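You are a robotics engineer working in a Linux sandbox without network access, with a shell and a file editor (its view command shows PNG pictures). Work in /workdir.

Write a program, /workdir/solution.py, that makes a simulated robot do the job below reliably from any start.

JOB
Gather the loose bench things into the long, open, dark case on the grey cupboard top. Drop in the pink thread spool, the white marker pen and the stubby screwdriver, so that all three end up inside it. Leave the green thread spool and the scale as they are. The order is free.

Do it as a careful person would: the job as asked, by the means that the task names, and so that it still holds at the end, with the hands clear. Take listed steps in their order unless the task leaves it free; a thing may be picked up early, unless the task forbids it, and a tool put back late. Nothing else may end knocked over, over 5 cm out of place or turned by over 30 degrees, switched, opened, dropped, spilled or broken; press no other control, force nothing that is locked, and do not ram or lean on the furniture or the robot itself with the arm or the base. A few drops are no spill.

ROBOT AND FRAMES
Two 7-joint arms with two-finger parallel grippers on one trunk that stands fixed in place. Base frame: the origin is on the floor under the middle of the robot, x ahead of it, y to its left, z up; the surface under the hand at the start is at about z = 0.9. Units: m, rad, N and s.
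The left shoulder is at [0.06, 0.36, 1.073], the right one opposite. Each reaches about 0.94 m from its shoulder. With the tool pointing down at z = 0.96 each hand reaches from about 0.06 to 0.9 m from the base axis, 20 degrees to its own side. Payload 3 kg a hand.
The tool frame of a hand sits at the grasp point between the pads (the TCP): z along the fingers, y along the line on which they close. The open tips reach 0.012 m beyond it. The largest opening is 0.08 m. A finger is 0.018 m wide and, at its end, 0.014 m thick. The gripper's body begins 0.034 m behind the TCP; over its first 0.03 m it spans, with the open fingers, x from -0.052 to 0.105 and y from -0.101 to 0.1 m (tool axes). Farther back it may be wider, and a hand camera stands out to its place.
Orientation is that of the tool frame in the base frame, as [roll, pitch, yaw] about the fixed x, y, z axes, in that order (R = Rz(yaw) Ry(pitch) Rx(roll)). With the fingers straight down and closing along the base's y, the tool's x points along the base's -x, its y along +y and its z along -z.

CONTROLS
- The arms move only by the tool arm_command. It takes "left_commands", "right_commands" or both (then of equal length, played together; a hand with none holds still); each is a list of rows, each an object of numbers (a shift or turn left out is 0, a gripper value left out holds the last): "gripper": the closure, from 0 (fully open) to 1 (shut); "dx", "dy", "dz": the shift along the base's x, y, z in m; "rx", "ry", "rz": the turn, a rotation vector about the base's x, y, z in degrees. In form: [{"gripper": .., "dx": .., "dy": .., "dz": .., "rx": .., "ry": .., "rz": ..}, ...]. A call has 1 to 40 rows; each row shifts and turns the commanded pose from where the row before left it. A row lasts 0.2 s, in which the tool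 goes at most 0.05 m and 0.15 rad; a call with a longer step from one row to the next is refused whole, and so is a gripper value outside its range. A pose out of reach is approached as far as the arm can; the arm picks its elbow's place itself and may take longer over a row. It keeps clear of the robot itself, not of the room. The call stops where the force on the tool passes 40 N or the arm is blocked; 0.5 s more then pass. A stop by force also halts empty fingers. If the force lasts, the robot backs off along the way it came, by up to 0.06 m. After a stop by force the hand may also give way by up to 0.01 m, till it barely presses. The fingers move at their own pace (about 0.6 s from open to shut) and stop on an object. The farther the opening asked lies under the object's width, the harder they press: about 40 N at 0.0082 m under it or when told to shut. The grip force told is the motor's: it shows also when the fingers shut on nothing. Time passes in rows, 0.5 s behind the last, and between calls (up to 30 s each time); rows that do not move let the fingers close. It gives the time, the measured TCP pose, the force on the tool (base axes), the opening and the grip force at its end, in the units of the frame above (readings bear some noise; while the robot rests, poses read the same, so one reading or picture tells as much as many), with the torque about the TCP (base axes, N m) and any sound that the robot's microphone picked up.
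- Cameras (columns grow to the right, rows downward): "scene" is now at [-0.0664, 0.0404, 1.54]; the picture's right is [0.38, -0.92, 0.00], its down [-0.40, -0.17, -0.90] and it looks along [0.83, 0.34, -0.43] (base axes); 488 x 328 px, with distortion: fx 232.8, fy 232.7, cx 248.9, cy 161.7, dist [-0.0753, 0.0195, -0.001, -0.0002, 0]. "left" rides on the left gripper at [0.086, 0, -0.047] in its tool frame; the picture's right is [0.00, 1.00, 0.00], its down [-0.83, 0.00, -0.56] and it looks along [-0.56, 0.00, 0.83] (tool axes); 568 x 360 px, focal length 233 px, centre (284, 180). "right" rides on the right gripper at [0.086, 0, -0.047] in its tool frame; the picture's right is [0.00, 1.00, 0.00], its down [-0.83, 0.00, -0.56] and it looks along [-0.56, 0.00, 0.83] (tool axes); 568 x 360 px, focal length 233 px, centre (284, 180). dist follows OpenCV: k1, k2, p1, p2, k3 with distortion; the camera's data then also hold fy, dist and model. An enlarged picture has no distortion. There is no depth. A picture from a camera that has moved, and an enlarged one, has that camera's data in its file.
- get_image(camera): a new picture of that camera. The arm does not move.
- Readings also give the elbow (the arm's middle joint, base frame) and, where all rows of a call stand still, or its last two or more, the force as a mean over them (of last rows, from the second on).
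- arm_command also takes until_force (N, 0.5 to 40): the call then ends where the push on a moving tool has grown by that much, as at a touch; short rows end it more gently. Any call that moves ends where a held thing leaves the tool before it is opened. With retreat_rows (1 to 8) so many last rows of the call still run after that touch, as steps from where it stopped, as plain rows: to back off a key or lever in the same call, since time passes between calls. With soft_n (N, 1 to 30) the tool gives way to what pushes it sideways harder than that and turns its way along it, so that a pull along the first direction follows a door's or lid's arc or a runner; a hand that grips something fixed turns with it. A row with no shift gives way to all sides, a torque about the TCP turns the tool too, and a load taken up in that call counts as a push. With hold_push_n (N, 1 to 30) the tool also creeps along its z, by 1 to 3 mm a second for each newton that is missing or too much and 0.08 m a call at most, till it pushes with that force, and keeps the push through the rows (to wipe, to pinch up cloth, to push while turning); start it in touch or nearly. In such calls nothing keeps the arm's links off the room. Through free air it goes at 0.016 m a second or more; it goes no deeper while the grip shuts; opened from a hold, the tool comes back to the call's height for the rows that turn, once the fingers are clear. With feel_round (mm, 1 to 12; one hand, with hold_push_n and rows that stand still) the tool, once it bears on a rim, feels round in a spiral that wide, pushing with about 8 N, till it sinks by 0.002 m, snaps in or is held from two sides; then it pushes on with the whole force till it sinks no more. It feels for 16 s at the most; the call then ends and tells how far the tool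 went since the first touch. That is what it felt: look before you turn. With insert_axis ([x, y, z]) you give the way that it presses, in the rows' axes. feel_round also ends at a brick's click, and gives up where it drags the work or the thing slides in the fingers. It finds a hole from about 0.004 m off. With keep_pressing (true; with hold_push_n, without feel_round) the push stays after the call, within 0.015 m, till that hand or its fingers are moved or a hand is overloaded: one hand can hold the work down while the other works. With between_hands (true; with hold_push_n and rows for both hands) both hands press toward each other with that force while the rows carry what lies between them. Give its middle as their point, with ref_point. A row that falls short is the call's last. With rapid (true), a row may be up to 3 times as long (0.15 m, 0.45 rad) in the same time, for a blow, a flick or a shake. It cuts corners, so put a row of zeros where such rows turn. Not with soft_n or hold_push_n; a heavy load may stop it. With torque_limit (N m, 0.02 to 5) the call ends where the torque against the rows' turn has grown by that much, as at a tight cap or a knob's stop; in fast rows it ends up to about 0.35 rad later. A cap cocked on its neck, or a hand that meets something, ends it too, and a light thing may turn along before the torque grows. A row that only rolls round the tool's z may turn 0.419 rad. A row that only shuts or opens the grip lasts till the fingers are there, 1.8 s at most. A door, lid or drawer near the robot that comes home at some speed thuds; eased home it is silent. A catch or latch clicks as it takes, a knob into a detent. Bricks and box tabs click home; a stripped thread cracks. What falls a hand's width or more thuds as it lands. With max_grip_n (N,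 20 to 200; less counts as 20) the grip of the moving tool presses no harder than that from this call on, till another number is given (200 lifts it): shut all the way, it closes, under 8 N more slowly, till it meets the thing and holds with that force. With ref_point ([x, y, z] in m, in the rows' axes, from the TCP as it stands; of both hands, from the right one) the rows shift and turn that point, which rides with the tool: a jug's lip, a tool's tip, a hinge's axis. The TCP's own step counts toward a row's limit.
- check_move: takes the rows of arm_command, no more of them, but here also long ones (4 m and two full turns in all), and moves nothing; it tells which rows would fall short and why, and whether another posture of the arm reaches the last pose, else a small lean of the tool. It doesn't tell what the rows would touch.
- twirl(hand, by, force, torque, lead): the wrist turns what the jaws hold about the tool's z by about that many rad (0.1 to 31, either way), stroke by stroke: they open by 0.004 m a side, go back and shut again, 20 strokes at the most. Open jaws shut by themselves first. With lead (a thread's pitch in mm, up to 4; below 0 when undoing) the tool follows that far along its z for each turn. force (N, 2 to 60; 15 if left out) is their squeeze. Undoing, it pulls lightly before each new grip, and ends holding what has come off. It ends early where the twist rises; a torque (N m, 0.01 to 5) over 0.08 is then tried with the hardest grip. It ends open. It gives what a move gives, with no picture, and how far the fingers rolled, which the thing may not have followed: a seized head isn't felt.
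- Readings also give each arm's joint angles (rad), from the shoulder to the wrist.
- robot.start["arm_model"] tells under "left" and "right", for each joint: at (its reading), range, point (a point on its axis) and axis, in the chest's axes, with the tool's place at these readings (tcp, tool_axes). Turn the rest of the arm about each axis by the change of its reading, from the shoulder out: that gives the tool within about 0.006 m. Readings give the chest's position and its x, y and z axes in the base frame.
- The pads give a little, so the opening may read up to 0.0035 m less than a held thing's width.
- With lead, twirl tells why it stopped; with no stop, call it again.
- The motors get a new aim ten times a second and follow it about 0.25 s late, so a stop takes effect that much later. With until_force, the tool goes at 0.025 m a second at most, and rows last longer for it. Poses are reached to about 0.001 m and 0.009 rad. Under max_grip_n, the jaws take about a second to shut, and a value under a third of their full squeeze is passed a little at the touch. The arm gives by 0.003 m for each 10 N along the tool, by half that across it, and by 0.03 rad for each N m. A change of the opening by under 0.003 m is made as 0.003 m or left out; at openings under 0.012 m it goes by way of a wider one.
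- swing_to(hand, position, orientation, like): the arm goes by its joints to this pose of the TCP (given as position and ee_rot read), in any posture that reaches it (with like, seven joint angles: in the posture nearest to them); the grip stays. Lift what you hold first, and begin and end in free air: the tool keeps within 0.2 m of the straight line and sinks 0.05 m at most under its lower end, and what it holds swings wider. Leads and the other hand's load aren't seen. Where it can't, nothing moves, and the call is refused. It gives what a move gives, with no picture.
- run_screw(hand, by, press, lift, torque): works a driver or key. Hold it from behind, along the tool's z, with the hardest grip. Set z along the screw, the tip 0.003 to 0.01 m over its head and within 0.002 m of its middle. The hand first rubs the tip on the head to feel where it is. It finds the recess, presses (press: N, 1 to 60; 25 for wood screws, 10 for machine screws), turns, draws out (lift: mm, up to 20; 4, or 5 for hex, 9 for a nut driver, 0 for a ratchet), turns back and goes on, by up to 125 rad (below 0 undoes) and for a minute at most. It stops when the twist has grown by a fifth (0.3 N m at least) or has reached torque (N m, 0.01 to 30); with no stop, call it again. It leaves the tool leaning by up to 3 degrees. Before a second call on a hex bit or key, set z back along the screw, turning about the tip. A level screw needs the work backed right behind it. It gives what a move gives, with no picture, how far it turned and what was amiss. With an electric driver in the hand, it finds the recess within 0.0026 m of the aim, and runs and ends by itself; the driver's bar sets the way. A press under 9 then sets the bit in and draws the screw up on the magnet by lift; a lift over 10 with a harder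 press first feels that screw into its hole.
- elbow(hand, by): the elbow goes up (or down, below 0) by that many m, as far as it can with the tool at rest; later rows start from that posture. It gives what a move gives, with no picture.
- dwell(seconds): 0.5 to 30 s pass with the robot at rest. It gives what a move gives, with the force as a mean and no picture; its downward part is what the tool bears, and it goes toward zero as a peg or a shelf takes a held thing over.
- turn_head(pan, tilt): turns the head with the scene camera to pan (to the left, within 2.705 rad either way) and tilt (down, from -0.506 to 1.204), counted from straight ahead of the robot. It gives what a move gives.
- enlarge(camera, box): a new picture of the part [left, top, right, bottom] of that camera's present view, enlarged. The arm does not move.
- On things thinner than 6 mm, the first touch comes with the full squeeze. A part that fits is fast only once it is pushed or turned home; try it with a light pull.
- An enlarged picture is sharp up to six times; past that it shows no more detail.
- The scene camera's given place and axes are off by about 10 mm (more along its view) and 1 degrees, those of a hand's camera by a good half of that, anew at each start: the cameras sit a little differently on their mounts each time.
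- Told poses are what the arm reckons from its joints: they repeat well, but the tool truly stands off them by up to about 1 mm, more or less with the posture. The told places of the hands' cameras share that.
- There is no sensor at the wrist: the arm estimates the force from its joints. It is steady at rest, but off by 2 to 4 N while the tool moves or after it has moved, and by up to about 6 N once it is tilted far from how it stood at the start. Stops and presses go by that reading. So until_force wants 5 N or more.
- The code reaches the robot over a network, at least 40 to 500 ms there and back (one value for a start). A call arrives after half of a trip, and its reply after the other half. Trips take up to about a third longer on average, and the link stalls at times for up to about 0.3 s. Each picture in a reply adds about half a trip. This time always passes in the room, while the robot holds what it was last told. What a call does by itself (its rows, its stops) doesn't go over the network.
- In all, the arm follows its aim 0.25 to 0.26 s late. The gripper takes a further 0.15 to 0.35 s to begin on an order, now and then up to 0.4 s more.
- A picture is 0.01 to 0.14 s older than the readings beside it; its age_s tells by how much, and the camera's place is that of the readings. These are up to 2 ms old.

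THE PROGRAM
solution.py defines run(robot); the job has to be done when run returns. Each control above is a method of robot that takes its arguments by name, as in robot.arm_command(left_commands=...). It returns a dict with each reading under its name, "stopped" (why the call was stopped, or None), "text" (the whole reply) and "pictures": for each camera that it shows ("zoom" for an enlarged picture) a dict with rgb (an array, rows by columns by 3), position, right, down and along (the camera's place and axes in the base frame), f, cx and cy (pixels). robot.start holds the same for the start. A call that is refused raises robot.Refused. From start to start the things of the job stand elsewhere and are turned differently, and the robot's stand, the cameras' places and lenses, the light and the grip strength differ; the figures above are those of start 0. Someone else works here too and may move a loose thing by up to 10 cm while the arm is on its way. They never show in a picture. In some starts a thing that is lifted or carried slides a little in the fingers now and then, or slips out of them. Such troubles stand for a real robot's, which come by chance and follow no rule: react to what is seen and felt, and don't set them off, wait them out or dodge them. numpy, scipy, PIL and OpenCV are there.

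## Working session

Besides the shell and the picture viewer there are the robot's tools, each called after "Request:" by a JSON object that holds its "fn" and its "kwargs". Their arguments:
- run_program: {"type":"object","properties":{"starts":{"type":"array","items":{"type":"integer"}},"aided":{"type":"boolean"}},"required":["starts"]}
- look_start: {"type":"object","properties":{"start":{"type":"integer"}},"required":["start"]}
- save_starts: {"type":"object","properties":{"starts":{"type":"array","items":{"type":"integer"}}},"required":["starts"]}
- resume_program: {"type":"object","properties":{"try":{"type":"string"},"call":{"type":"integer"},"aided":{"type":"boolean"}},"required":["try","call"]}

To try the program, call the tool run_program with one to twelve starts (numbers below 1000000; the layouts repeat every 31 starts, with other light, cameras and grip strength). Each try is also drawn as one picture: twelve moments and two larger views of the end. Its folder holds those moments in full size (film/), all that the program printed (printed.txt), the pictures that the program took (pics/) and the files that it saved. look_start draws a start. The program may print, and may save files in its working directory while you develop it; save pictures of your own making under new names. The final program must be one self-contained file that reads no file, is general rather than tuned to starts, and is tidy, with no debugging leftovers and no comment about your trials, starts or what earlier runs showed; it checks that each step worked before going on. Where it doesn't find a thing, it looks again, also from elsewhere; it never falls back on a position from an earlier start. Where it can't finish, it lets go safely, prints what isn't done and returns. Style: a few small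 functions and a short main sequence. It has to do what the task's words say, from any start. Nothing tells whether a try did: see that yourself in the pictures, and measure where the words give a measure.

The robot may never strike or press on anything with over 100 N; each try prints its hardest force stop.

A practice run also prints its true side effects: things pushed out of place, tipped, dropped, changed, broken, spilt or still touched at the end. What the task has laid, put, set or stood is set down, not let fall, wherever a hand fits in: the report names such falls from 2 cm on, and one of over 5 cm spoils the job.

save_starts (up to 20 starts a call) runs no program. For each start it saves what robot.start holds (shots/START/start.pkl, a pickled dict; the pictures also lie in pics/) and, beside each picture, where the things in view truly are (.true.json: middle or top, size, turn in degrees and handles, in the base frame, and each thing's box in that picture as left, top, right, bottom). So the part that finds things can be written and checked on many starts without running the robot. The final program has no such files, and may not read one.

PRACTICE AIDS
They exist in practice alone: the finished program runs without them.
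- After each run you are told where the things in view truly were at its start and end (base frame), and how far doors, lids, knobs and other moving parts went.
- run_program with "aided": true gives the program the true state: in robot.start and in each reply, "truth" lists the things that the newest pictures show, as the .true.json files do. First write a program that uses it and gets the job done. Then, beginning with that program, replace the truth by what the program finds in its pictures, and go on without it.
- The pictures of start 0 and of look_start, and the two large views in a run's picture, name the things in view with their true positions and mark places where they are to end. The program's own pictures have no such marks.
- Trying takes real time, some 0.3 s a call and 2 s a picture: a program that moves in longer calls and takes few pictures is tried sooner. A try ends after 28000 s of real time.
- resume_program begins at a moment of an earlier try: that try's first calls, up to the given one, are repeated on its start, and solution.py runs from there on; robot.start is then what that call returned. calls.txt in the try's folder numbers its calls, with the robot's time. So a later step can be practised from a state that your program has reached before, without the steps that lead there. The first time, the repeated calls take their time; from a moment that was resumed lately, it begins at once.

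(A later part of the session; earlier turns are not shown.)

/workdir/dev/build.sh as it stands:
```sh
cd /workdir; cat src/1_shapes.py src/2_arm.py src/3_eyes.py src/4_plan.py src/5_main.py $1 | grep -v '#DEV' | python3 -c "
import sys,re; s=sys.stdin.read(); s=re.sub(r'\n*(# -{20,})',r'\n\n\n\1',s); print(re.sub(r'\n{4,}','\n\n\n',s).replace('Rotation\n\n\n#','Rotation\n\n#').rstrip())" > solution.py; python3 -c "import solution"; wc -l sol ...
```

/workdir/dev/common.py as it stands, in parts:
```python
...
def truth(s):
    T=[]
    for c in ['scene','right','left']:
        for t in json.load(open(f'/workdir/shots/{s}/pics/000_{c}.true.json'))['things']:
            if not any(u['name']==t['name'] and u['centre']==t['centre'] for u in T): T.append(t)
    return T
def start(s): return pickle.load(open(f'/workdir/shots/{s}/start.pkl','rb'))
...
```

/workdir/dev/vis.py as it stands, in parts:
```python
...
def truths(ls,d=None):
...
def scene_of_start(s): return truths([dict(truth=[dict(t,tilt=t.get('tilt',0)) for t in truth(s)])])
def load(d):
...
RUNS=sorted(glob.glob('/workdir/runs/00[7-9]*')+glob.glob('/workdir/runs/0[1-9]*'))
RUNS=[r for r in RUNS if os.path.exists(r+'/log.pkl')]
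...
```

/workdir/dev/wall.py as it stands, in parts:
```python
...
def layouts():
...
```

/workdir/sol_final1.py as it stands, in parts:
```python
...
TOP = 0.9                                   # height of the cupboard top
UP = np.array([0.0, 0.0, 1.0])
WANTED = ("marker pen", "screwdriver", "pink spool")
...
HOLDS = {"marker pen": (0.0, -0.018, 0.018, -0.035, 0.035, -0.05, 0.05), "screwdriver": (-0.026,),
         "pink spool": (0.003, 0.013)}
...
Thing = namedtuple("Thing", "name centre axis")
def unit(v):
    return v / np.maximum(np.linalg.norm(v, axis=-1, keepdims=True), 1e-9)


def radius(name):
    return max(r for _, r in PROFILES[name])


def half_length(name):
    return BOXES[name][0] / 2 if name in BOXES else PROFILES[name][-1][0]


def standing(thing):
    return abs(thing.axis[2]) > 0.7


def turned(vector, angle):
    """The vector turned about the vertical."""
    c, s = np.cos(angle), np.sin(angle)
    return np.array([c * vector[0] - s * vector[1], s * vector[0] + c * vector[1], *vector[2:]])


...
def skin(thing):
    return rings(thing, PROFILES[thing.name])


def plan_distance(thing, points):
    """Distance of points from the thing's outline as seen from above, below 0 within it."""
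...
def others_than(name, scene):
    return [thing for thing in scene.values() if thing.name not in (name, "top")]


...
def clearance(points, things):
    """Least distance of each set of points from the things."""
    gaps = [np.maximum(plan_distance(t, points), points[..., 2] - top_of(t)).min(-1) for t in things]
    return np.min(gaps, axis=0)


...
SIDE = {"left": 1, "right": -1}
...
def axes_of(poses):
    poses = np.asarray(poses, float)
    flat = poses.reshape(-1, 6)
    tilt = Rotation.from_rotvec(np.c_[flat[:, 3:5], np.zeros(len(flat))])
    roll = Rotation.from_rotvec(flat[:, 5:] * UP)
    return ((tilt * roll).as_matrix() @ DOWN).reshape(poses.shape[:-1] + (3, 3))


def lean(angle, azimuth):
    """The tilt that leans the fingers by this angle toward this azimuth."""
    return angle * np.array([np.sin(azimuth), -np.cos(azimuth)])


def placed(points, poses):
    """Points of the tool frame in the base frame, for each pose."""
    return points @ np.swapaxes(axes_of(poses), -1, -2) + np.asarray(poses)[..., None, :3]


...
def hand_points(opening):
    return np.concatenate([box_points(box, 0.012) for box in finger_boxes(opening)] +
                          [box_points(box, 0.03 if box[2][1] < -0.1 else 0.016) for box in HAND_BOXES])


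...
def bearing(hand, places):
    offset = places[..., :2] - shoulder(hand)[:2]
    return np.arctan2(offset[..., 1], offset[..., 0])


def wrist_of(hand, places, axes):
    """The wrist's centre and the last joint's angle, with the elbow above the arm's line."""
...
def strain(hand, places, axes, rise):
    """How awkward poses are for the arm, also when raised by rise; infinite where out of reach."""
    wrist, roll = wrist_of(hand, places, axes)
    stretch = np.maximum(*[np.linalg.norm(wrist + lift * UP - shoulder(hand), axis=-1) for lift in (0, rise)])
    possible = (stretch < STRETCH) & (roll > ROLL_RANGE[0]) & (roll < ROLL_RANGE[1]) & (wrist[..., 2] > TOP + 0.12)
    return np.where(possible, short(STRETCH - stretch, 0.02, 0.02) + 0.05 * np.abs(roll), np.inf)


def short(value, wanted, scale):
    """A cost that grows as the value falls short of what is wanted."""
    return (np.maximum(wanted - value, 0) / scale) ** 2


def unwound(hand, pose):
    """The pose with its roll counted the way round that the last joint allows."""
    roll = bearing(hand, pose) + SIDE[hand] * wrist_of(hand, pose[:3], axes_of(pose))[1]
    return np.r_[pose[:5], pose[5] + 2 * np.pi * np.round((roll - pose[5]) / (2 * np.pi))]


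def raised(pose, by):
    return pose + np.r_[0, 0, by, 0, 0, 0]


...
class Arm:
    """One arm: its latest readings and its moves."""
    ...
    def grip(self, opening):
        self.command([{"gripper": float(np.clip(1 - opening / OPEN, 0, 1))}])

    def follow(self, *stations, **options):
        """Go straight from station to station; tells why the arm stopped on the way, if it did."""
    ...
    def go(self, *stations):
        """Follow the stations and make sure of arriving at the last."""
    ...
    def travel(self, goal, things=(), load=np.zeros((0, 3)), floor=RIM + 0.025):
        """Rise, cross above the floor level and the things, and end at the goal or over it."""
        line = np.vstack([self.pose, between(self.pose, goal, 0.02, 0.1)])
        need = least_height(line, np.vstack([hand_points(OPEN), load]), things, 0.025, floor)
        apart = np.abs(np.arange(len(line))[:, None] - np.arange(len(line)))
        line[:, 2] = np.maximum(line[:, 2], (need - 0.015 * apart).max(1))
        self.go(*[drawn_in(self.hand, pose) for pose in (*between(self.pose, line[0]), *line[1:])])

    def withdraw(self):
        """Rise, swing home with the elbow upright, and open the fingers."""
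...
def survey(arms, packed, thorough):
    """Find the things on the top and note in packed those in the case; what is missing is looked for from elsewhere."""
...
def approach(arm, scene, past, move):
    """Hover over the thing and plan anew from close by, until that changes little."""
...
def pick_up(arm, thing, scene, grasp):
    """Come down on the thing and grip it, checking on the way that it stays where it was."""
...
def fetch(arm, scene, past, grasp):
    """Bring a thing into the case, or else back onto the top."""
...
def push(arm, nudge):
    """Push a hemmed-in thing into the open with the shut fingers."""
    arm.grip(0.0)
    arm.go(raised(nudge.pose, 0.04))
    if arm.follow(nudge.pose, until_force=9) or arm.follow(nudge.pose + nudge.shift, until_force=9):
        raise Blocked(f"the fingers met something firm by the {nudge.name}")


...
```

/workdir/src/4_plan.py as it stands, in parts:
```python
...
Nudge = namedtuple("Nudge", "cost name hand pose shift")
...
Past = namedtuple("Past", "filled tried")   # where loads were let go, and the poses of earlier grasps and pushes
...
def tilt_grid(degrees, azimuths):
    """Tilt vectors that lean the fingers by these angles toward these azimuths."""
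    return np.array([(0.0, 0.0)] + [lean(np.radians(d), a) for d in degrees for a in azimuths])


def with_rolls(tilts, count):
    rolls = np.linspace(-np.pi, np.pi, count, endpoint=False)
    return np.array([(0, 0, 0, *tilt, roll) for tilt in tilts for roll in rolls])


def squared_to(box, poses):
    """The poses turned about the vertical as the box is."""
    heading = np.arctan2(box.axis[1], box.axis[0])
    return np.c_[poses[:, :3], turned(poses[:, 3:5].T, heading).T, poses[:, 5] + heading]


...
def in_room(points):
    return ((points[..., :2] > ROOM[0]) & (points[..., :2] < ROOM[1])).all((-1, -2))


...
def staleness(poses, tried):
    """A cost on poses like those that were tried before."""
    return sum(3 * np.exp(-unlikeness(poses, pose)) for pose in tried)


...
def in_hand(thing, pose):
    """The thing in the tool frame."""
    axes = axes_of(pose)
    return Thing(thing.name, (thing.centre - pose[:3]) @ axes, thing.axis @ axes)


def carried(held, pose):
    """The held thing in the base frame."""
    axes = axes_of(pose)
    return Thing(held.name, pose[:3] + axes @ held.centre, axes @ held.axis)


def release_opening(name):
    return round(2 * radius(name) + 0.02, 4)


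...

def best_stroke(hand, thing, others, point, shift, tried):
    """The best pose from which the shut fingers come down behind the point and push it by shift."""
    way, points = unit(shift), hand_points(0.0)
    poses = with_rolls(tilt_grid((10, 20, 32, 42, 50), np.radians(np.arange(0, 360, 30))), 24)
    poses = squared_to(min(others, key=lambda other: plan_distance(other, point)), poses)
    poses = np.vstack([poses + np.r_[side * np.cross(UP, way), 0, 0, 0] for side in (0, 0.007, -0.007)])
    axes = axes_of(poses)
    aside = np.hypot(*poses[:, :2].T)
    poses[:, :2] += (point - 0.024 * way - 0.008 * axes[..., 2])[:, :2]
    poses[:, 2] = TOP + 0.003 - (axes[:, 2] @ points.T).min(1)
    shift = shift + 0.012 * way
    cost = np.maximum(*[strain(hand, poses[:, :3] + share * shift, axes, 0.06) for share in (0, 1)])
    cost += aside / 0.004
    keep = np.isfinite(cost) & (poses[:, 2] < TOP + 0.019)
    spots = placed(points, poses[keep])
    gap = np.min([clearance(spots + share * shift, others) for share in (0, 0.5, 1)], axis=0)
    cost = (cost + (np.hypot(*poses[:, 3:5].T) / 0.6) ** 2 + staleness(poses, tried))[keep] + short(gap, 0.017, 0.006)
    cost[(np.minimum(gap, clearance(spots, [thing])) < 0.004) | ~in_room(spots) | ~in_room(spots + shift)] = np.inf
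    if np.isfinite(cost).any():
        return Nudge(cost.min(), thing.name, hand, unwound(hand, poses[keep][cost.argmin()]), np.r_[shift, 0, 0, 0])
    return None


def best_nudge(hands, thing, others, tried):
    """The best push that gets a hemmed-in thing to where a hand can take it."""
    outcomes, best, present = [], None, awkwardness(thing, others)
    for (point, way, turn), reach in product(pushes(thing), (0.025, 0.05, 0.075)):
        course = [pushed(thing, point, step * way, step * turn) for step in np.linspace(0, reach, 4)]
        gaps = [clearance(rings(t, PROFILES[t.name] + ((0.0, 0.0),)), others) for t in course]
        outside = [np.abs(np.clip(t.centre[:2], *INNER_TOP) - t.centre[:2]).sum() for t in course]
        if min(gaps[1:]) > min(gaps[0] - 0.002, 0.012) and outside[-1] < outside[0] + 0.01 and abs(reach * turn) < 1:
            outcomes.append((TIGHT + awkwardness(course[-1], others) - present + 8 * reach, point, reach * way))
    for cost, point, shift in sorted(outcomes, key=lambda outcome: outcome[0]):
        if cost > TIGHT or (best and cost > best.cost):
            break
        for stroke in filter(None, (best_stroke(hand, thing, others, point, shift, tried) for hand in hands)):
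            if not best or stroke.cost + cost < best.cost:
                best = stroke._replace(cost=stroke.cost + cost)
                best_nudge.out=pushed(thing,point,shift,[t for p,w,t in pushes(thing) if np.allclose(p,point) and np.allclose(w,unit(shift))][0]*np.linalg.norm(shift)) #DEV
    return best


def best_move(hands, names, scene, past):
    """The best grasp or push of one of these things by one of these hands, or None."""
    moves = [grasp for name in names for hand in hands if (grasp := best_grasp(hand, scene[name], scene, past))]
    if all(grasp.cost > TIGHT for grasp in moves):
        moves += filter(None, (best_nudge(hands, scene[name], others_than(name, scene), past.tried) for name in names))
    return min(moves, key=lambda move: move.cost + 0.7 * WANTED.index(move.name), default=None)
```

```bash
cd /workdir; python3 - <<'E'
p='src/4_plan.py'; s=open(p).read()
a=s.index('def best_stroke'); b=s.index('def best_nudge')
s=s[:a]+'''def best_stroke(hand, thing, others, point, shift, tried):
    """The best pose from which the shut fingers come down behind the point and push it by shift."""
    way, points = unit(shift), hand_points(0.0)
    turns = squared_to(others[0], with_rolls(tilt_grid((10, 20, 27, 33, 38), np.radians(np.arange(0, 360, 30))), 24))
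    axes = axes_of(turns)
    turns[:, :3] = (point - 0.024 * way - 0.008 * axes[..., 2]) * (1, 1, 0)
    turns[:, 2] = TOP + 0.003 - (axes[:, 2] @ points.T).min(1)
    poses = np.vstack([turns + np.r_[side * np.cross(UP, way) + rise*UP, 0, 0, 0] for side in (0, 0.009, -0.009) for rise in (0,0.006,0.012)])
    axes = axes_of(poses)
    aside = np.linalg.norm(poses - np.tile(turns,(9,1)),axis=1)
    shift = shift + 0.012 * way
    cost = np.maximum(*[strain(hand, poses[:, :3] + share * shift, axes, 0.06) for share in (0, 1)])
    cost += aside / 0.004
    keep = np.isfinite(cost) & (poses[:, 2] < TOP + max(0.019,radius(thing.name)+0.018))
    spots = placed(points, poses[keep])
    gap = np.min([clearance(spots + share * shift, others) for share in (0, 0.5, 1)], axis=0)
    cost = (cost + (np.hypot(*poses[:, 3:5].T) / 0.6) ** 2 + staleness(poses, tried))[keep] + short(gap, 0.017, 0.006)
    cost[(np.minimum(gap, clearance(spots, [thing])) < 0.003) | ~in_room(spots) | ~in_room(spots + shift)] = np.inf
    if np.isfinite(cost).any():
        return Nudge(cost.min(), thing.name, hand, unwound(hand, poses[keep][cost.argmin()]), np.r_[shift, 0, 0, 0])
    return None


'''+s[b:]
open(p,'w').write(s)
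E
cd dev; time timeout 550 python3 why.py 10,2 12,1 22,2 3,2
```

```text
10 pink spool [85.9  8.1 91.4] case heading -93 axis in (along,out) [ 0.9 -0.4]
   pt dist 24 way [-0.9  0.4] -0.6:5/9 -1.2:5/9 -1.8:5/9
   pt dist 24 way [-0.6  0.8] -0.8:-/- -1.6:-/- -2.5:-/-
   pt dist 24 way [-1.  -0.1] -0.2:3/- -0.3:4/- -16.8:4/-
   pt dist 26 way [0.4 0.9] -0.9:-/- -20.6:-/- -22.5:-/-
   pt dist 23 way [0.4 0.9] -1.2:-/- -17.4:-/- -23.2:-/-
   pt dist 20 way [0.4 0.9] -1.3:-/- -2.7:-/- -22.8:-/-
   pt dist 17 way [0.4 0.9] -1.4:-/- -2.7:-/- -19.3:-/-
   pt dist 14 way [0.4 0.9] -1.2:-/- -2.3:-/- -15.9:-/-
12 screwdriver [83.9 11.2 91.8] case heading 131 axis in (along,out) [ 0.9 -0.5]
   pt dist 29 way [0.5 0.9] -8.2:-/- -19.0:-/- -22.9:-/-
   pt dist 23 way [0.5 0.9] -1.6:-/- -3.2:-/- -21.9:-/-
   pt dist 17 way [0.5 0.9] -1.4:-/- -2.6:-/- -20.3:-/-
   pt dist 19 way [0.5 0.9] -1.0:-/- -2.0:-/- -11.9:-/-
   pt dist 12 way [0.5 0.9] -0.8:-/- -1.5:-/- -2.3:-/-
   pt dist 8 way [-0.9  0.5] -0.3:-/- -0.7:-/- -1.0:-/-
   pt dist 8 way [-1. -0.] 0.0:7/- 0.1:7/- 0.1:7/-
   pt dist 8 way [-0.6  0.8] -0.6:-/- -1.2:-/- -1.8:-/-
22 pink spool [86.2 15.8 91.4] case heading 90 axis in (along,out) [-1.   0.3]
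   pt dist 21 way [-1.   0.3] -0.5:6/- -0.9:6/- -1.4:6/-
   pt dist 21 way [-0.7  0.7] -0.7:-/- -1.4:-/- -2.2:-/-
   pt dist 10 way [0.3 1. ] -1.1:-/- -2.2:-/- -17.7:-/-
   pt dist 12 way [0.3 1. ] -1.4:-/- -2.6:-/- -16.1:-/-
   pt dist 14 way [0.3 1. ] -1.4:-/- -2.9:-/- -19.4:-/-
   pt dist 16 way [0.3 1. ] -1.3:-/- -2.7:-/- -22.8:-/-
   pt dist 19 way [0.3 1. ] -1.1:-/- -16.2:-/- -23.2:-/-
3 pink spool [76.4 16.6 91.4] case heading 87 axis in (along,out) [1.  0.3]
   pt dist 24 way [1.  0.3] -0.4:4/5 out out
   pt dist 24 way [0.7 0.7] -0.7:8/8 -1.3:8/8 out
   pt dist 13 way [-0.3  1. ] -1.1:-/- -2.2:-/- -21.9:-/-
   pt dist 15 way [-0.3  1. ] -1.4:-/- -2.7:-/- -20.6:-/-
   pt dist 17 way [-0.3  1. ] -1.5:-/- -2.9:-/- -21.1:-/-
   pt dist 19 way [-0.3  1. ] -1.4:-/- -2.7:-/- -22.0:-/-
   pt dist 21 way [-0.3  1. ] -1.1:-/- -9.8:-/- -23.3:-/-
real	1m5.716s
user	0m55.234s
sys	0m10.141s
```

```bash
cd /workdir; cp src/4_plan.py /tmp/plan_try1.py; cp src_v5/4_plan.py src/4_plan.py; cat > dev/stage.py <<'E'
import json,os
TN={'black case of eyelet boxes':'case','marker pen':'marker pen','stubby screwdriver':'screwdriver','thread spool':'pink spool'}
def true_of(robot,name,hand='left'):
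    for h in (hand,'scene'):
      for t in robot.get_image(camera=h).get('truth',[]):
        if TN.get(t['name'])==name and not (name=='pink spool' and t['yaw']==0 and t.get('tilt',0)<1 and t['centre'][0]>0.8):
            a=np.radians(t['yaw']); return Thing(name,np.array(t['centre']),UP if 'spool' in name and t.get('tilt',0)<45 else np.array([np.cos(a),np.sin(a),0]))
def wall_frame(case):
    out=np.cross(UP,case.axis); out*=np.sign(out@(np.array([.5,.05,0])-case.centre)); return np.cross(out,UP),out
def tell(robot,name,case,tag):
    t=true_of(robot,name); al,out=wall_frame(case)
    if t: print(tag,name,'along %.0f dist %.0f z %.0f angle %.0f'%(1000*(t.centre-case.centre)@al,1000*plan_distance(case,t.centre),1000*(t.centre[2]-TOP),np.degrees(np.arctan2(t.axis@out,t.axis@al))),'UP' if standing(t) else '')
    return t
def facing(out,tilt):
    h=np.arctan2(-out[1],-out[0]); return np.r_[0,0,0,lean(tilt,h),h]
def stage(robot,name,angle,along,gap):
    arms={h:Arm(robot,h) for h in SIDE}; past,packed=Past([],[]),set()
    for _ in range(8):
        scene=survey(arms,packed,False); names=[n for n in WANTED if n in scene and n!=name]
        if not names: break
        m=best_move(SIDE,names,scene,past)
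        with suppress(Blocked):
            m=approach(arms[m.hand],scene,past,m); push(arms[m.hand],m) if isinstance(m,Nudge) else fetch(arms[m.hand],scene,past,m)
    for _ in range(5):
      try:
        scene=survey(arms,packed,False); case=true_of(robot,'case'); al,out=wall_frame(case)
        spot=case.centre*(1,1,0)+along*al+(0.0525+0.125)*out
        arm=arms['left']
        m=approach(arm,scene,past,best_move(['left'],[name],scene,past))
        if isinstance(m,Nudge): push(arm,m); continue
        t=scene[name]
        if standing(t):     # tip it over first
            arm.grip(0.0); p=np.r_[t.centre[:2]+0.04*al[:2],TOP+0.047,0,0,0]; arm.travel(raised(p,0.05)); arm.go(p); arm.follow(p-np.r_[0.045*al,0,0,0]); arm.withdraw(); tell(robot,name,case,'tipped'); continue
        pick_up(arm,t,scene,m); held=in_hand(t,arm.pose); p0=arm.pose; best=None
        for flip in (0,np.pi,-np.pi):
            d=(np.arctan2(al[1],al[0])+np.radians(angle)-np.arctan2(t.axis[1],t.axis[0])+np.pi)%(2*np.pi)-np.pi+flip
            p=np.r_[p0[:3],turned(p0[3:5],d),p0[5]+d]; p[:2]+=spot[:2]-carried(held,p).centre[:2]
            c=strain('left',p[:3],axes_of(p),0.06)+abs(flip)
            if best is None or c<best[0]: best=c,unwound('left',p)
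        arm.travel(raised(best[1],0.03),others_than(name,scene),skin(held),TOP+0.025); arm.follow(best[1],until_force=7); arm.grip(release_opening(name)); arm.withdraw()
        t=tell(robot,name,case,'put')
        if np.linalg.norm((t.centre-spot)[:2])>0.04: continue
        hand=min(SIDE,key=lambda h:abs(bearing(h,spot)-np.arctan2(-out[1],-out[0]))); arm=arms[hand]
        mid=t.centre+(HOLDS[name][0]*t.axis if name=='screwdriver' else 0)
        p=facing(out,0.45); p[:2]=(mid+0.06*out)[:2]; p[2]=TOP+0.019; p=unwound(hand,p)
        arm.grip(0.035 if name=='marker pen' else 0.005); arm.travel(raised(p,0.05),floor=TOP+0.05); arm.go(p)
        q=p.copy(); q[:2]-=(plan_distance(case,p[:3])-max(2*radius(name)+0.013+gap,0.034))*out[:2]
        arm.follow(q,until_force=8); arm.follow(raised(q+np.r_[0.01*out,0,0,0],0.03)); arm.withdraw(); tell(robot,name,case,'staged'); return
      except Blocked as e: print('stage:',e)
PLAN={5:('marker pen',0,-0.03,0.0),29:('screwdriver',0,0.0,0.0),3:('pink spool',0,0.03,0.0),
      22:('marker pen',0,0.0,0.004),10:('pink spool',0,0,0.002),14:('screwdriver',180,0,0.002),
      12:('marker pen',0,0.0,0.002),30:('screwdriver',0,0,0.002),6:('pink spool',0,0,0.002),9:('marker pen',0,0,0.0),27:('pink spool',30,0,0.0),20:('screwdriver',180,0,0.0)}
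def layout_of(robot):
    c=[t for t in robot.start['truth'] if TN.get(t['name'])=='case'][0]['centre']
    return min(CASES,key=lambda s:np.hypot(CASES[s][0]-c[0],CASES[s][1]-c[1]))
def run(robot):
    stage(robot,*PLAN[layout_of(robot)])
E
cd dev; python3 - <<'E'
import sys; sys.argv=['x']
from wall import *
L=layouts(); open('cases.py','w').write('CASES='+repr({s:tuple(round(float(x),3) for x in L[s]['case'].centre[:2]) for s in (5,29,3,22,10,14,12,30,6,9,27,20)})+'\n')
for s in (5,29,3,22,10,14,12,30,6,9,27,20):
    T=scene_of_start(s) if os.path.exists(f'/workdir/shots/{s}') else {}
    print(s,L[s]['case'].centre*100,{n:(np.round(t.centre[:2]*100),standing(t)) for n,t in T.items() if n in WANTED+('case',)})
E
cat cases.py; cd ..; sh dev/build.sh "dev/cases.py dev/stage.py"
```

```text
5 [83.2 11.3 94.3] {'pink spool': (array([56., -2.]), np.True_), 'case': (array([83., 11.]), np.False_), 'marker pen': (array([64., -8.]), np.False_), 'screwdriver': (array([56., 18.]), np.False_)}
29 [81.2 17.2 94.3] {'pink spool': (array([78., -5.]), np.True_), 'case': (array([81., 17.]), np.False_), 'marker pen': (array([67., 20.]), np.False_), 'screwdriver': (array([53., 26.]), np.False_)}
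3 [84.8 19.  94.3] {'pink spool': (array([52., 19.]), np.True_), 'case': (array([85., 19.]), np.False_), 'marker pen': (array([66., 17.]), np.False_), 'screwdriver': (array([54., 31.]), np.False_)}
22 [94.2  8.6 94.3] {'pink spool': (array([57., 18.]), np.True_), 'case': (array([94.,  9.]), np.False_), 'marker pen': (array([61.,  5.]), np.False_), 'screwdriver': (array([66., 22.]), np.False_)}
10 [94.3  4.7 94.3] {'pink spool': (array([56.,  5.]), np.True_), 'case': (array([94.,  5.]), np.False_), 'marker pen': (array([57., -3.]), np.False_), 'screwdriver': (array([ 70., -10.]), np.False_)}
14 [90.   5.9 94.3] {'pink spool': (array([ 88., -20.]), np.True_), 'case': (array([90.,  6.]), np.False_), 'marker pen': (array([54., -9.]), np.False_), 'screwdriver': (array([72., 20.]), np.False_)}
12 [89.1 17.7 94.3] {'pink spool': (array([67., -5.]), np.True_), 'case': (array([89., 18.]), np.False_), 'marker pen': (array([56.,  6.]), np.False_), 'screwdriver': (array([63., 22.]), np.False_)}
30 [92.4 20.8 94.3] {'pink spool': (array([66., -8.]), np.True_), 'case': (array([92., 21.]), np.False_), 'marker pen': (array([68.,  8.]), np.False_), 'screwdriver': (array([59., 32.]), np.False_)}
6 [86.8 12.4 94.3] {'pink spool': (array([53., 10.]), np.True_), 'case': (array([87., 12.]), np.False_), 'marker pen': (array([65., 14.]), np.False_), 'screwdriver': (array([67., 32.]), np.False_)}
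9 [82.5 15.8 94.3] {'pink spool': (array([ 69., -14.]), np.True_), 'case': (array([82., 16.]), np.False_), 'marker pen': (array([64.,  4.]), np.False_), 'screwdriver': (array([63., 21.]), np.False_)}
27 [81.8 18.5 94.3] {'pink spool': (array([60.,  8.]), np.True_), 'case': (array([82., 18.]), np.False_), 'marker pen': (array([67.,  9.]), np.False_), 'screwdriver': (array([55., -6.]), np.False_)}
20 [93.8 19.  94.3] {'pink spool': (array([56., -6.]), np.True_), 'case': (array([94., 19.]), np.False_), 'marker pen': (array([70., 23.]), np.False_), 'screwdriver': (array([60., 33.]), np.False_)}
CASES={5: (0.832, 0.113), 29: (0.812, 0.172), 3: (0.848, 0.19), 22: (0.942, 0.086), 10: (0.943, 0.047), 14: (0.9, 0.059), 12: (0.891, 0.177), 30: (0.924, 0.208), 6: (0.868, 0.124), 9: (0.825, 0.158), 27: (0.818, 0.185), 20: (0.938, 0.19)}
1146 solution.py
```

Request:
{"fn": "run_program", "kwargs": {"starts": [5,29,3,22,10,14,12,30,6,9,27,20], "aided": true}}

```text
start 5: the program ran to its end; ended at 233 s after 92 calls; force stops 0; side effects: none; picture: runs/016_start5/film.png
truly, at the start (base frame, m): thread spool middle [0.557, -0.021, 0.921], turned -143.0 degrees; black case of eyelet boxes middle [0.832, 0.113, 0.943], turned -93.0 degrees; marker pen middle [0.643, -0.078, 0.909], turned 92.0 degrees; stubby screwdriver middle [0.563, 0.182, 0.916], turned 129.0 degrees; kitchen scale tare button middle [0.584, -0.335, 0.919], slid to -0.0 (shut 0.0, open 0.002); kitchen scale middle [0.67, -0.28, 0.909], turned -90.0 degrees
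truly, at the end (base frame, m): black case of eyelet boxes middle [0.833, 0.113, 0.943], turned -93.0 degrees; marker pen middle [0.767, 0.086, 0.908], turned 87.0 degrees; stubby screwdriver middle [0.85, 0.032, 0.92], turned -76.0 degrees
truly, parts that move: kitchen scale tare button slides from 0 (shut) to 2 (open) mm: -0 at the start, -0 to -0 on the way, -0 at the end; packing cupboard door turns from 0 (shut) to 108 (open) degrees: 0 at the start, 0 to 0 on the way, 0 at the end
put marker pen along -27 dist 124 z 9 angle -0 
staged marker pen along -30 dist 12 z 8 angle -0

start 29: the program ran to its end; ended at 403 s after 147 calls; force stops 0; side effects: none; picture: runs/016_start29/film.png
truly, at the start (base frame, m): thread spool middle [0.779, -0.054, 0.921], turned -171.0 degrees; black case of eyelet boxes middle [0.812, 0.172, 0.943], turned 74.0 degrees; marker pen middle [0.673, 0.198, 0.909], turned 96.0 degrees; stubby screwdriver middle [0.531, 0.258, 0.916], turned -154.0 degrees; kitchen scale middle [0.67, -0.28, 0.909], turned -90.0 degrees; kitchen scale tare button middle [0.584, -0.335, 0.919], slid to -0.0 (shut 0.0, open 0.002)
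truly, at the end (base frame, m): black case of eyelet boxes middle [0.812, 0.172, 0.943], turned 74.0 degrees; marker pen middle [0.825, 0.222, 0.913], turned -100.0 degrees; stubby screwdriver middle [0.7, 0.212, 0.914], turned 166.0 degrees
truly, parts that move: kitchen scale tare button slides from 0 (shut) to 2 (open) mm: -0 at the start, -0 to -0 on the way, -0 at the end
stage: the left arm fell short: stopped in row 25 (left hand): the held thing left the tool; the commanded pose is now the measured one
stage: the left arm fell short: stopped in row 6 (left hand): the held thing left the tool; the commanded pose is now the measured one
put screwdriver along -2 dist 124 z 16 angle -2 
staged screwdriver along 8 dist 66 z 14 angle 92

start 3: the program ran to its end; ended at 469 s after 189 calls; force stops 0; side effects: none; picture: runs/016_start3/film.png
truly, at the start (base frame, m): thread spool middle [0.518, 0.194, 0.921], turned -158.0 degrees; black case of eyelet boxes middle [0.848, 0.19, 0.943], turned 87.0 degrees; marker pen middle [0.663, 0.172, 0.909], turned -163.0 degrees; stubby screwdriver middle [0.535, 0.307, 0.916], turned 157.0 degrees
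truly, at the end (base frame, m): thread spool middle [0.513, 0.029, 0.921], turned -154.0 degrees; black case of eyelet boxes middle [0.848, 0.19, 0.943], turned 87.0 degrees; marker pen middle [0.865, 0.188, 0.912], turned -107.0 degrees
truly, parts that move: kitchen scale tare button slides from 0 (shut) to 2 (open) mm: -0 at the start, -0 to -0 on the way, -0 at the end; packing cupboard door turns from 0 (shut) to 108 (open) degrees: 0 at the start, 0 to 0 on the way, 0 at the end
tipped pink spool along -46 dist 277 z 21 angle 0 UP
tipped pink spool along -79 dist 275 z 21 angle 0 UP
tipped pink spool along -112 dist 274 z 21 angle 0 UP
tipped pink spool along -146 dist 273 z 21 angle 0 UP
tipped pink spool along -178 dist 274 z 21 angle 0 UP

start 22: the program ran to its end; ended at 219 s after 92 calls; force stops 0; side effects: none; picture: runs/016_start22/film.png
truly, at the start (base frame, m): thread spool middle [0.569, 0.175, 0.921], turned -118.0 degrees; black case of eyelet boxes middle [0.942, 0.086, 0.943], turned 90.0 degrees; marker pen middle [0.613, 0.052, 0.909], turned 104.0 degrees; stubby screwdriver middle [0.663, 0.222, 0.916], turned -121.0 degrees; kitchen scale tare button middle [0.584, -0.335, 0.919], slid to -0.0 (shut 0.0, open 0.002); kitchen scale middle [0.67, -0.28, 0.909], turned -90.0 degrees
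truly, at the end (base frame, m): black case of eyelet boxes middle [0.942, 0.086, 0.943], turned 90.0 degrees; marker pen middle [0.877, 0.087, 0.908], turned 90.0 degrees; stubby screwdriver middle [0.951, 0.126, 0.917], turned -108.0 degrees
truly, parts that move: kitchen scale tare button slides from 0 (shut) to 2 (open) mm: -0 at the start, -0 to -0 on the way, -0 at the end; packing cupboard door turns from 0 (shut) to 108 (open) degrees: 0 at the start, 0 to 0 on the way, 0 at the end
put marker pen along -0 dist 123 z 9 angle -1 
staged marker pen along 1 dist 12 z 8 angle 0

start 10: the program crashed; ended at 298 s after 88 calls; force stops 0; side effects: none; picture: runs/016_start10/film.png
truly, at the start (base frame, m): thread spool middle [0.555, 0.051, 0.921], turned 132.0 degrees; black case of eyelet boxes middle [0.943, 0.047, 0.943], turned -93.0 degrees; marker pen middle [0.567, -0.029, 0.909], turned -163.0 degrees; stubby screwdriver middle [0.698, -0.103, 0.916], turned -25.0 degrees; kitchen scale middle [0.67, -0.28, 0.909], turned -90.0 degrees; kitchen scale tare button middle [0.584, -0.335, 0.919], slid to -0.0 (shut 0.0, open 0.002); thread spool middle [0.86, -0.229, 0.921], turned 0.0 degrees
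truly, at the end (base frame, m): thread spool middle [0.555, 0.051, 0.921], turned 132.0 degrees; black case of eyelet boxes middle [0.944, 0.047, 0.943], turned -93.0 degrees; marker pen middle [0.966, 0.1, 0.913], turned 79.0 degrees; stubby screwdriver middle [0.878, 0.067, 0.91], turned -84.0 degrees
truly, parts that move: kitchen scale tare button slides from 0 (shut) to 2 (open) mm: -0 at the start, -0 to -0 on the way, -0 at the end; packing cupboard door turns from 0 (shut) to 108 (open) degrees: 0 at the start, 0 to 0 on the way, 0 at the end
Traceback (most recent call last):
  File "solution.py", line 1146, in run
    stage(robot,*PLAN[layout_of(robot)])
    ~~~~~^^^^^^^^^^^^^^^^^^^^^^^^^^^^^^^
  File "solution.py", line 1112, in stage
    m=approach(arms[m.hand],scene,past,m); push(arms[m.hand],m) if isinstance(m,Nudge) else fetch(arms[m.hand],scene,past,m)
                    ^^^^^^
AttributeError: 'NoneType' object has no attribute 'hand'

start 14: the program ran to its end; ended at 228 s after 93 calls; force stops 0; side effects: none; picture: runs/016_start14/film.png
truly, at the start (base frame, m): thread spool middle [0.878, -0.195, 0.921], turned 120.0 degrees; black case of eyelet boxes middle [0.9, 0.059, 0.943], turned 85.0 degrees; marker pen middle [0.536, -0.094, 0.909], turned -128.0 degrees; stubby screwdriver middle [0.717, 0.2, 0.916], turned 93.0 degrees; kitchen scale tare button middle [0.584, -0.335, 0.919], slid to -0.0 (shut 0.0, open 0.002); kitchen scale middle [0.67, -0.28, 0.909], turned -90.0 degrees
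truly, at the end (base frame, m): black case of eyelet boxes middle [0.9, 0.059, 0.943], turned 85.0 degrees; marker pen middle [0.928, 0.108, 0.912], turned -87.0 degrees; stubby screwdriver middle [0.776, 0.06, 0.914], turned 174.0 degrees
truly, parts that move: kitchen scale tare button slides from 0 (shut) to 2 (open) mm: -0 at the start, -0 to -0 on the way, -0 at the end; packing cupboard door turns from 0 (shut) to 108 (open) degrees: 0 at the start, 0 to 0 on the way, 0 at the end
put screwdriver along -2 dist 125 z 16 angle -178 
staged screwdriver along -10 dist 71 z 14 angle 89

start 12: the program ran to its end; ended at 269 s after 111 calls; force stops 0; side effects: none; picture: runs/016_start12/film.png
truly, at the start (base frame, m): thread spool middle [0.669, -0.047, 0.921], turned -5.0 degrees; black case of eyelet boxes middle [0.891, 0.177, 0.943], turned 131.0 degrees; marker pen middle [0.559, 0.06, 0.909], turned 34.0 degrees; stubby screwdriver middle [0.631, 0.218, 0.916], turned 15.0 degrees; kitchen scale tare button middle [0.584, -0.335, 0.919], slid to -0.0 (shut 0.0, open 0.002)
truly, at the end (base frame, m): thread spool middle [0.904, 0.136, 0.918], turned 28.0 degrees; black case of eyelet boxes middle [0.891, 0.177, 0.943], turned 131.0 degrees; marker pen middle [0.829, 0.123, 0.908], turned -48.0 degrees; stubby screwdriver middle [0.89, 0.196, 0.92], turned -29.0 degrees
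truly, parts that move: kitchen scale tare button slides from 0 (shut) to 2 (open) mm: -0 at the start, -0 to -0 on the way, -0 at the end; packing cupboard door turns from 0 (shut) to 108 (open) degrees: 0 at the start, 0 to 0 on the way, 0 at the end
put marker pen along -3 dist 126 z 9 angle -180 
staged marker pen along -0 dist 30 z 8 angle -179

start 30: the program ran to its end; ended at 258 s after 98 calls; force stops 0; side effects: none; picture: runs/016_start30/film.png
truly, at the start (base frame, m): thread spool middle [0.662, -0.076, 0.921], turned -98.0 degrees; black case of eyelet boxes middle [0.924, 0.208, 0.943], turned 57.0 degrees; marker pen middle [0.683, 0.08, 0.909], turned 75.0 degrees; stubby screwdriver middle [0.592, 0.319, 0.916], turned -134.0 degrees; kitchen scale middle [0.67, -0.23, 0.909], turned -90.0 degrees; kitchen scale tare button middle [0.584, -0.285, 0.919], slid to -0.0 (shut 0.0, open 0.002); thread spool middle [0.86, -0.021, 0.921], turned 0.0 degrees
truly, at the end (base frame, m): thread spool middle [0.903, 0.225, 0.918], turned 150.0 degrees; black case of eyelet boxes middle [0.924, 0.208, 0.943], turned 57.0 degrees; marker pen middle [0.912, 0.161, 0.914], turned -109.0 degrees; stubby screwdriver middle [0.838, 0.273, 0.916], turned 150.0 degrees
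truly, parts that move: kitchen scale tare button slides from 0 (shut) to 2 (open) mm: -0 at the start, -0 to -0 on the way, -0 at the end; packing cupboard door turns from 0 (shut) to 108 (open) degrees: 0 at the start, 0 to 0 on the way, 0 at the end
put screwdriver along 1 dist 124 z 16 angle 0 
staged screwdriver along 8 dist 55 z 16 angle 93

start 6: the program crashed; ended at 430 s after 140 calls; force stops 0; side effects: thread spool on the floor; picture: runs/016_start6/film.png
truly, at the start (base frame, m): thread spool middle [0.528, 0.1, 0.921], turned -39.0 degrees; black case of eyelet boxes middle [0.868, 0.124, 0.943], turned -135.0 degrees; marker pen middle [0.65, 0.142, 0.909], turned -63.0 degrees; stubby screwdriver middle [0.668, 0.32, 0.916], turned -110.0 degrees; kitchen scale middle [0.67, -0.23, 0.909], turned -90.0 degrees; kitchen scale tare button middle [0.584, -0.285, 0.919], slid to -0.0 (shut 0.0, open 0.002); thread spool middle [0.86, -0.057, 0.921], turned 0.0 degrees
truly, at the end (base frame, m): black case of eyelet boxes middle [0.868, 0.124, 0.943], turned -135.0 degrees; marker pen middle [0.847, 0.113, 0.912], turned -122.0 degrees
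truly, parts that move: kitchen scale tare button slides from 0 (shut) to 2 (open) mm: -0 at the start, -0 to -0 on the way, -0 at the end
tipped pink spool along -286 dist 179 z 21 angle 0 UP
tipped pink spool along -302 dist 183 z 21 angle 0 UP
tipped pink spool along -506 dist 488 z -886 angle -15 
Traceback (most recent call last):
  File "solution.py", line 1146, in run
    stage(robot,*PLAN[layout_of(robot)])
    ~~~~~^^^^^^^^^^^^^^^^^^^^^^^^^^^^^^^
  File "solution.py", line 1118, in stage
    m=approach(arm,scene,past,best_move(['left'],[name],scene,past))
                              ~~~~~~~~~^^^^^^^^^^^^^^^^^^^^^^^^^^^^
  File "solution.py", line 916, in best_move
    moves = [grasp for name in names for hand in hands if (grasp := best_grasp(hand, scene[name], scene, past))]
                                                                                     ~~~~~^^^^^^
KeyError: 'pink spool'

start 9: the program ran to its end; ended at 284 s after 108 calls; force stops 0; side effects: none; picture: runs/016_start9/film.png
truly, at the start (base frame, m): thread spool middle [0.691, -0.142, 0.921], turned 166.0 degrees; black case of eyelet boxes middle [0.825, 0.158, 0.943], turned 75.0 degrees; marker pen middle [0.644, 0.042, 0.909], turned 10.0 degrees; stubby screwdriver middle [0.633, 0.211, 0.916], turned 83.0 degrees; kitchen scale tare button middle [0.634, -0.335, 0.919], slid to -0.0 (shut 0.0, open 0.002); kitchen scale middle [0.72, -0.28, 0.909], turned -90.0 degrees; thread spool middle [0.859, -0.2, 0.921], turned 0.0 degrees
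truly, at the end (base frame, m): thread spool middle [0.804, 0.032, 0.918], turned 73.0 degrees; black case of eyelet boxes middle [0.825, 0.158, 0.943], turned 76.0 degrees; marker pen middle [0.763, 0.173, 0.908], turned 76.0 degrees; stubby screwdriver middle [0.848, 0.169, 0.92], turned 82.0 degrees
truly, parts that move: kitchen scale tare button slides from 0 (shut) to 2 (open) mm: -0 at the start, -0 to -0 on the way, -0 at the end; packing cupboard door turns from 0 (shut) to 108 (open) degrees: 0 at the start, 0 to 0 on the way, 0 at the end
put marker pen along 2 dist 123 z 9 angle -0 
staged marker pen along -0 dist 11 z 8 angle -0

start 27: the program ran to its end; ended at 457 s after 172 calls; force stops 0; side effects: none; picture: runs/016_start27/film.png
truly, at the start (base frame, m): thread spool middle [0.599, 0.083, 0.921], turned 107.0 degrees; black case of eyelet boxes middle [0.818, 0.185, 0.943], turned 72.0 degrees; marker pen middle [0.67, 0.09, 0.909], turned 99.0 degrees; stubby screwdriver middle [0.547, -0.061, 0.916], turned -65.0 degrees; kitchen scale middle [0.67, -0.28, 0.909], turned -90.0 degrees; kitchen scale tare button middle [0.584, -0.335, 0.919], slid to -0.0 (shut 0.0, open 0.002); thread spool middle [0.81, -0.2, 0.921], turned 0.0 degrees
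truly, at the end (base frame, m): thread spool middle [0.569, -0.086, 0.921], turned 153.0 degrees; black case of eyelet boxes middle [0.818, 0.185, 0.943], turned 72.0 degrees; marker pen middle [0.797, 0.126, 0.913], turned 83.0 degrees; stubby screwdriver middle [0.86, 0.189, 0.918], turned 59.0 degrees
truly, parts that move: kitchen scale tare button slides from 0 (shut) to 2 (open) mm: -0 at the start, -0 to -0 on the way, -0 at the end; packing cupboard door turns from 0 (shut) to 108 (open) degrees: 0 at the start, 0 to 0 on the way, 0 at the end
tipped pink spool along -198 dist 119 z 21 angle 0 UP
tipped pink spool along -233 dist 116 z 21 angle 0 UP
tipped pink spool along -266 dist 111 z 21 angle 0 UP
tipped pink spool along -302 dist 147 z 21 angle 0 UP
tipped pink spool along -335 dist 180 z 21 angle 0 UP

start 20: the program ran to its end; ended at 245 s after 98 calls; force stops 0; side effects: none; picture: runs/016_start20/film.png
truly, at the start (base frame, m): thread spool middle [0.557, -0.06, 0.921], turned 133.0 degrees; black case of eyelet boxes middle [0.938, 0.19, 0.943], turned 97.0 degrees; marker pen middle [0.695, 0.226, 0.909], turned 3.0 degrees; stubby screwdriver middle [0.597, 0.333, 0.916], turned -163.0 degrees; kitchen scale tare button middle [0.634, -0.285, 0.919], slid to -0.0 (shut 0.0, open 0.002); kitchen scale middle [0.72, -0.23, 0.909], turned -90.0 degrees; thread spool middle [0.91, -0.003, 0.921], turned 0.0 degrees
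truly, at the end (base frame, m): thread spool middle [0.951, 0.313, 0.918], turned 32.0 degrees; black case of eyelet boxes middle [0.938, 0.19, 0.943], turned 97.0 degrees; stubby screwdriver middle [0.812, 0.183, 0.914], turned -168.0 degrees
truly, parts that move: kitchen scale tare button slides from 0 (shut) to 2 (open) mm: -0 at the start, -0 to -0 on the way, -0 at the end; packing cupboard door turns from 0 (shut) to 108 (open) degrees: 0 at the start, 0 to 0 on the way, 0 at the end
put screwdriver along -0 dist 128 z 16 angle 2 
staged screwdriver along 8 dist 73 z 14 angle 95
```

```bash
cd /workdir; cp sol_final1.py solution.py; ls runs/016_start10/pics | tail -8; sed -n 50,90p runs/016_start10/calls.txt | tr '\n' ';'; python3 - <<'E'
import glob,cv2,numpy as np
f=sorted(glob.glob('runs/016_start10/pics/*.png'))[-3:]
ims=[cv2.imread(x) for x in f]; cv2.imwrite('dev/a.png',np.vstack([np.hstack(ims[:2]),np.hstack([ims[2],ims[2]*0])]))
E
```

```text
091_left.json
091_left.png
098_left.json
098_left.png
104_right.json
104_right.png
109_left.json
109_left.png
50 161.0 s swing_to;51 180.8 s arm_command;52 180.9 s get_image;53 183.6 s arm_command;54 185.1 s arm_command;55 186.4 s arm_command;56 186.5 s get_image;57 189.5 s arm_command;58 189.7 s get_image;59 191.8 s arm_command;60 200.6 s arm_command;61 203.8 s arm_command;62 204.0 s get_image;63 205.3 s arm_command;64 207.0 s arm_command;65 208.3 s arm_command;66 210.2 s arm_command;67 213.5 s swing_to;68 215.3 s arm_command;69 215.4 s get_image;70 215.8 s get_image;71 224.8 s arm_command;72 225.0 s get_image;73 226.3 s arm_command;74 231.0 s swing_to;75 245.8 s arm_command;76 246.7 s arm_command;77 246.9 s get_image;78 248.2 s arm_command;79 252.7 s swing_to;80 268.4 s arm_command;81 269.4 s arm_command;82 269.6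 s get_image;83 270.9 s arm_command;84 275.4 s swing_to;85 291.9 s arm_command;86 292.1 s get_image;87 293.4 s arm_command;88 298.1 s swing_to;
```

View /workdir/dev/a.png

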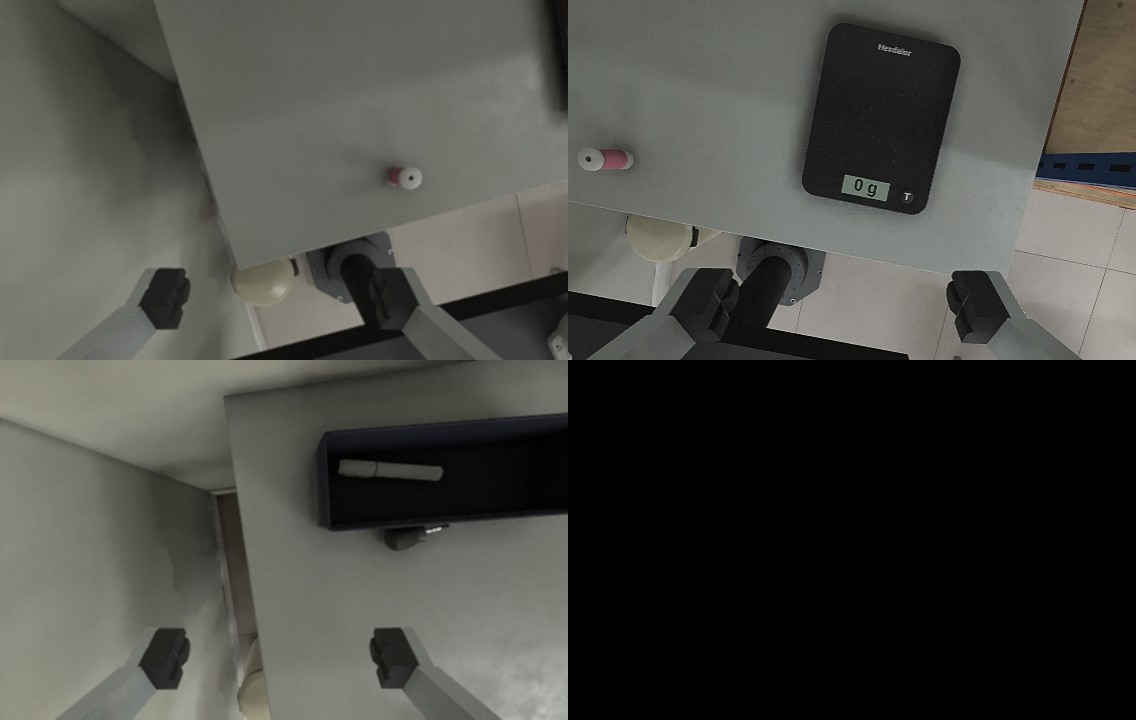

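```bash
cd /workdir/dev; cat > nearwall.py <<'E'
from vis import *
n_runs=0; slips=0
for d in RUNS:
    L=pickle.load(open(d+'/log.pkl','rb')); n_runs+=1; case=None; seen={}
    txt=open(d+'/printed.txt').read(); slips+=txt.count('left the tool')
    for l in L:
        if l['load'] is not None: continue
        T=truths([l]); case=T.get('case',case)
        for n in WANTED:
            if n in T and case is not None:
                t=T[n]; dist=plan_distance(case,t.centre)
                if 0<dist<0.1 and t.centre[2]<0.94 and (n not in seen or np.linalg.norm(seen[n]-t.centre)>0.01):
                    seen[n]=t.centre
                    if dist<0.065: print(d[14:],n,'dist %.0f'%(dist*1000),'UP' if standing(t) else 'angle %.0f'%np.degrees(np.arccos(abs(t.axis@case.axis))),t.centre*100,'slips',txt.count('left the tool'),txt.strip().split('\n')[-1][:40])
print(n_runs,slips)
E
python3 nearwall.py
```

```text
007_start27 marker pen dist 59 angle 27 [67.   9.  90.9] slips 0 All three things are in the case.
007_start7 pink spool dist 44 UP [ 90.7 -19.3  92.1] slips 0 All three things are in the case.
010_start52 marker pen dist 51 angle 11 [85.9 15.5 91. ] slips 0 Not done: not seen in the case: marker p
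010_start60 pink spool dist 30 UP [72.5  0.5 92.1] slips 1 All three things are in the case.
010_start60 pink spool dist 23 UP [70.5  1.8 92.1] slips 1 All three things are in the case.
011_start69 pink spool dist 44 UP [ 90.7 -19.3  92.1] slips 0 Not done: not seen in the case: pink spo
012_start38 pink spool dist 44 UP [ 90.7 -19.3  92.1] slips 2 All three things are in the case.
012_start69 pink spool dist 44 UP [ 90.7 -19.3  92.1] slips 0 All three things are in the case.
012_start7 pink spool dist 44 UP [ 90.7 -19.3  92.1] slips 0 All three things are in the case.
013_start89 marker pen dist 59 angle 27 [67.   9.  90.9] slips 0 All three things are in the case.
013_start89 marker pen dist 65 angle 26 [68.5 15.5 90.9] slips 0 All three things are in the case.
67 25
```

```bash
cd /workdir; cat > dev/exp1.py <<'E'
def facing2(out,tilt):
    h=np.arctan2(-out[1],-out[0]); return np.r_[0,0,0,lean(tilt,h),h+np.pi]
def endpush(robot,arm,name,case,sign,slant,reach):
    t=true_of(robot,name); al,out=wall_frame(case); ax=unit(t.axis*(1,1,0)); ax=ax*np.sign(ax@al)*sign
    point=t.centre-half_length(name)*ax
    p=facing2(out,np.radians(45)); p[:2]=(point-0.024*ax+0.006*out)[:2]; p[2]=TOP+0.018
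    p[:2]+=max(0.024-plan_distance(case,p[:3]),0)*out[:2]; p=unwound(arm.hand,p)
    print('gap',clearance(placed(hand_points(0.0),p),[case]),'wrist',wrist_of(arm.hand,p[:3],axes_of(p)))
    arm.grip(0.0); arm.travel(raised(p,0.1)); arm.go(raised(p,0.04)); print(arm.follow(p,until_force=9),arm.reply[arm.hand+'_wrist_force'],arm.reply[arm.hand+'_elbow'])
    robot.get_image(camera='scene'); robot.get_image(camera='right')
    way=np.cos(slant)*ax+np.sin(slant)*unit(out-(out@ax)*ax)
    q=p+np.r_[0.013*ax,0,0,0]
    print(arm.follow(q,q+np.r_[reach*way,0,0,0],until_force=9),arm.reply[arm.hand+'_wrist_force'])
    arm.go(raised(arm.pose,0.1)); tell(robot,name,case,'slant %.2f'%slant)
def run(robot):
    arm=Arm(robot,'left'); case=true_of(robot,'case'); name='marker pen'; tell(robot,name,case,'before')
    endpush(robot,arm,name,case,1,0.5,0.075)
    endpush(robot,arm,name,case,1,0.8,0.05)
    endpush(robot,arm,name,case,1,1.0,0.05)
    arm.withdraw()
E
sh dev/build.sh "dev/cases.py dev/stage.py dev/exp1.py"
```

```text
1166 solution.py
```

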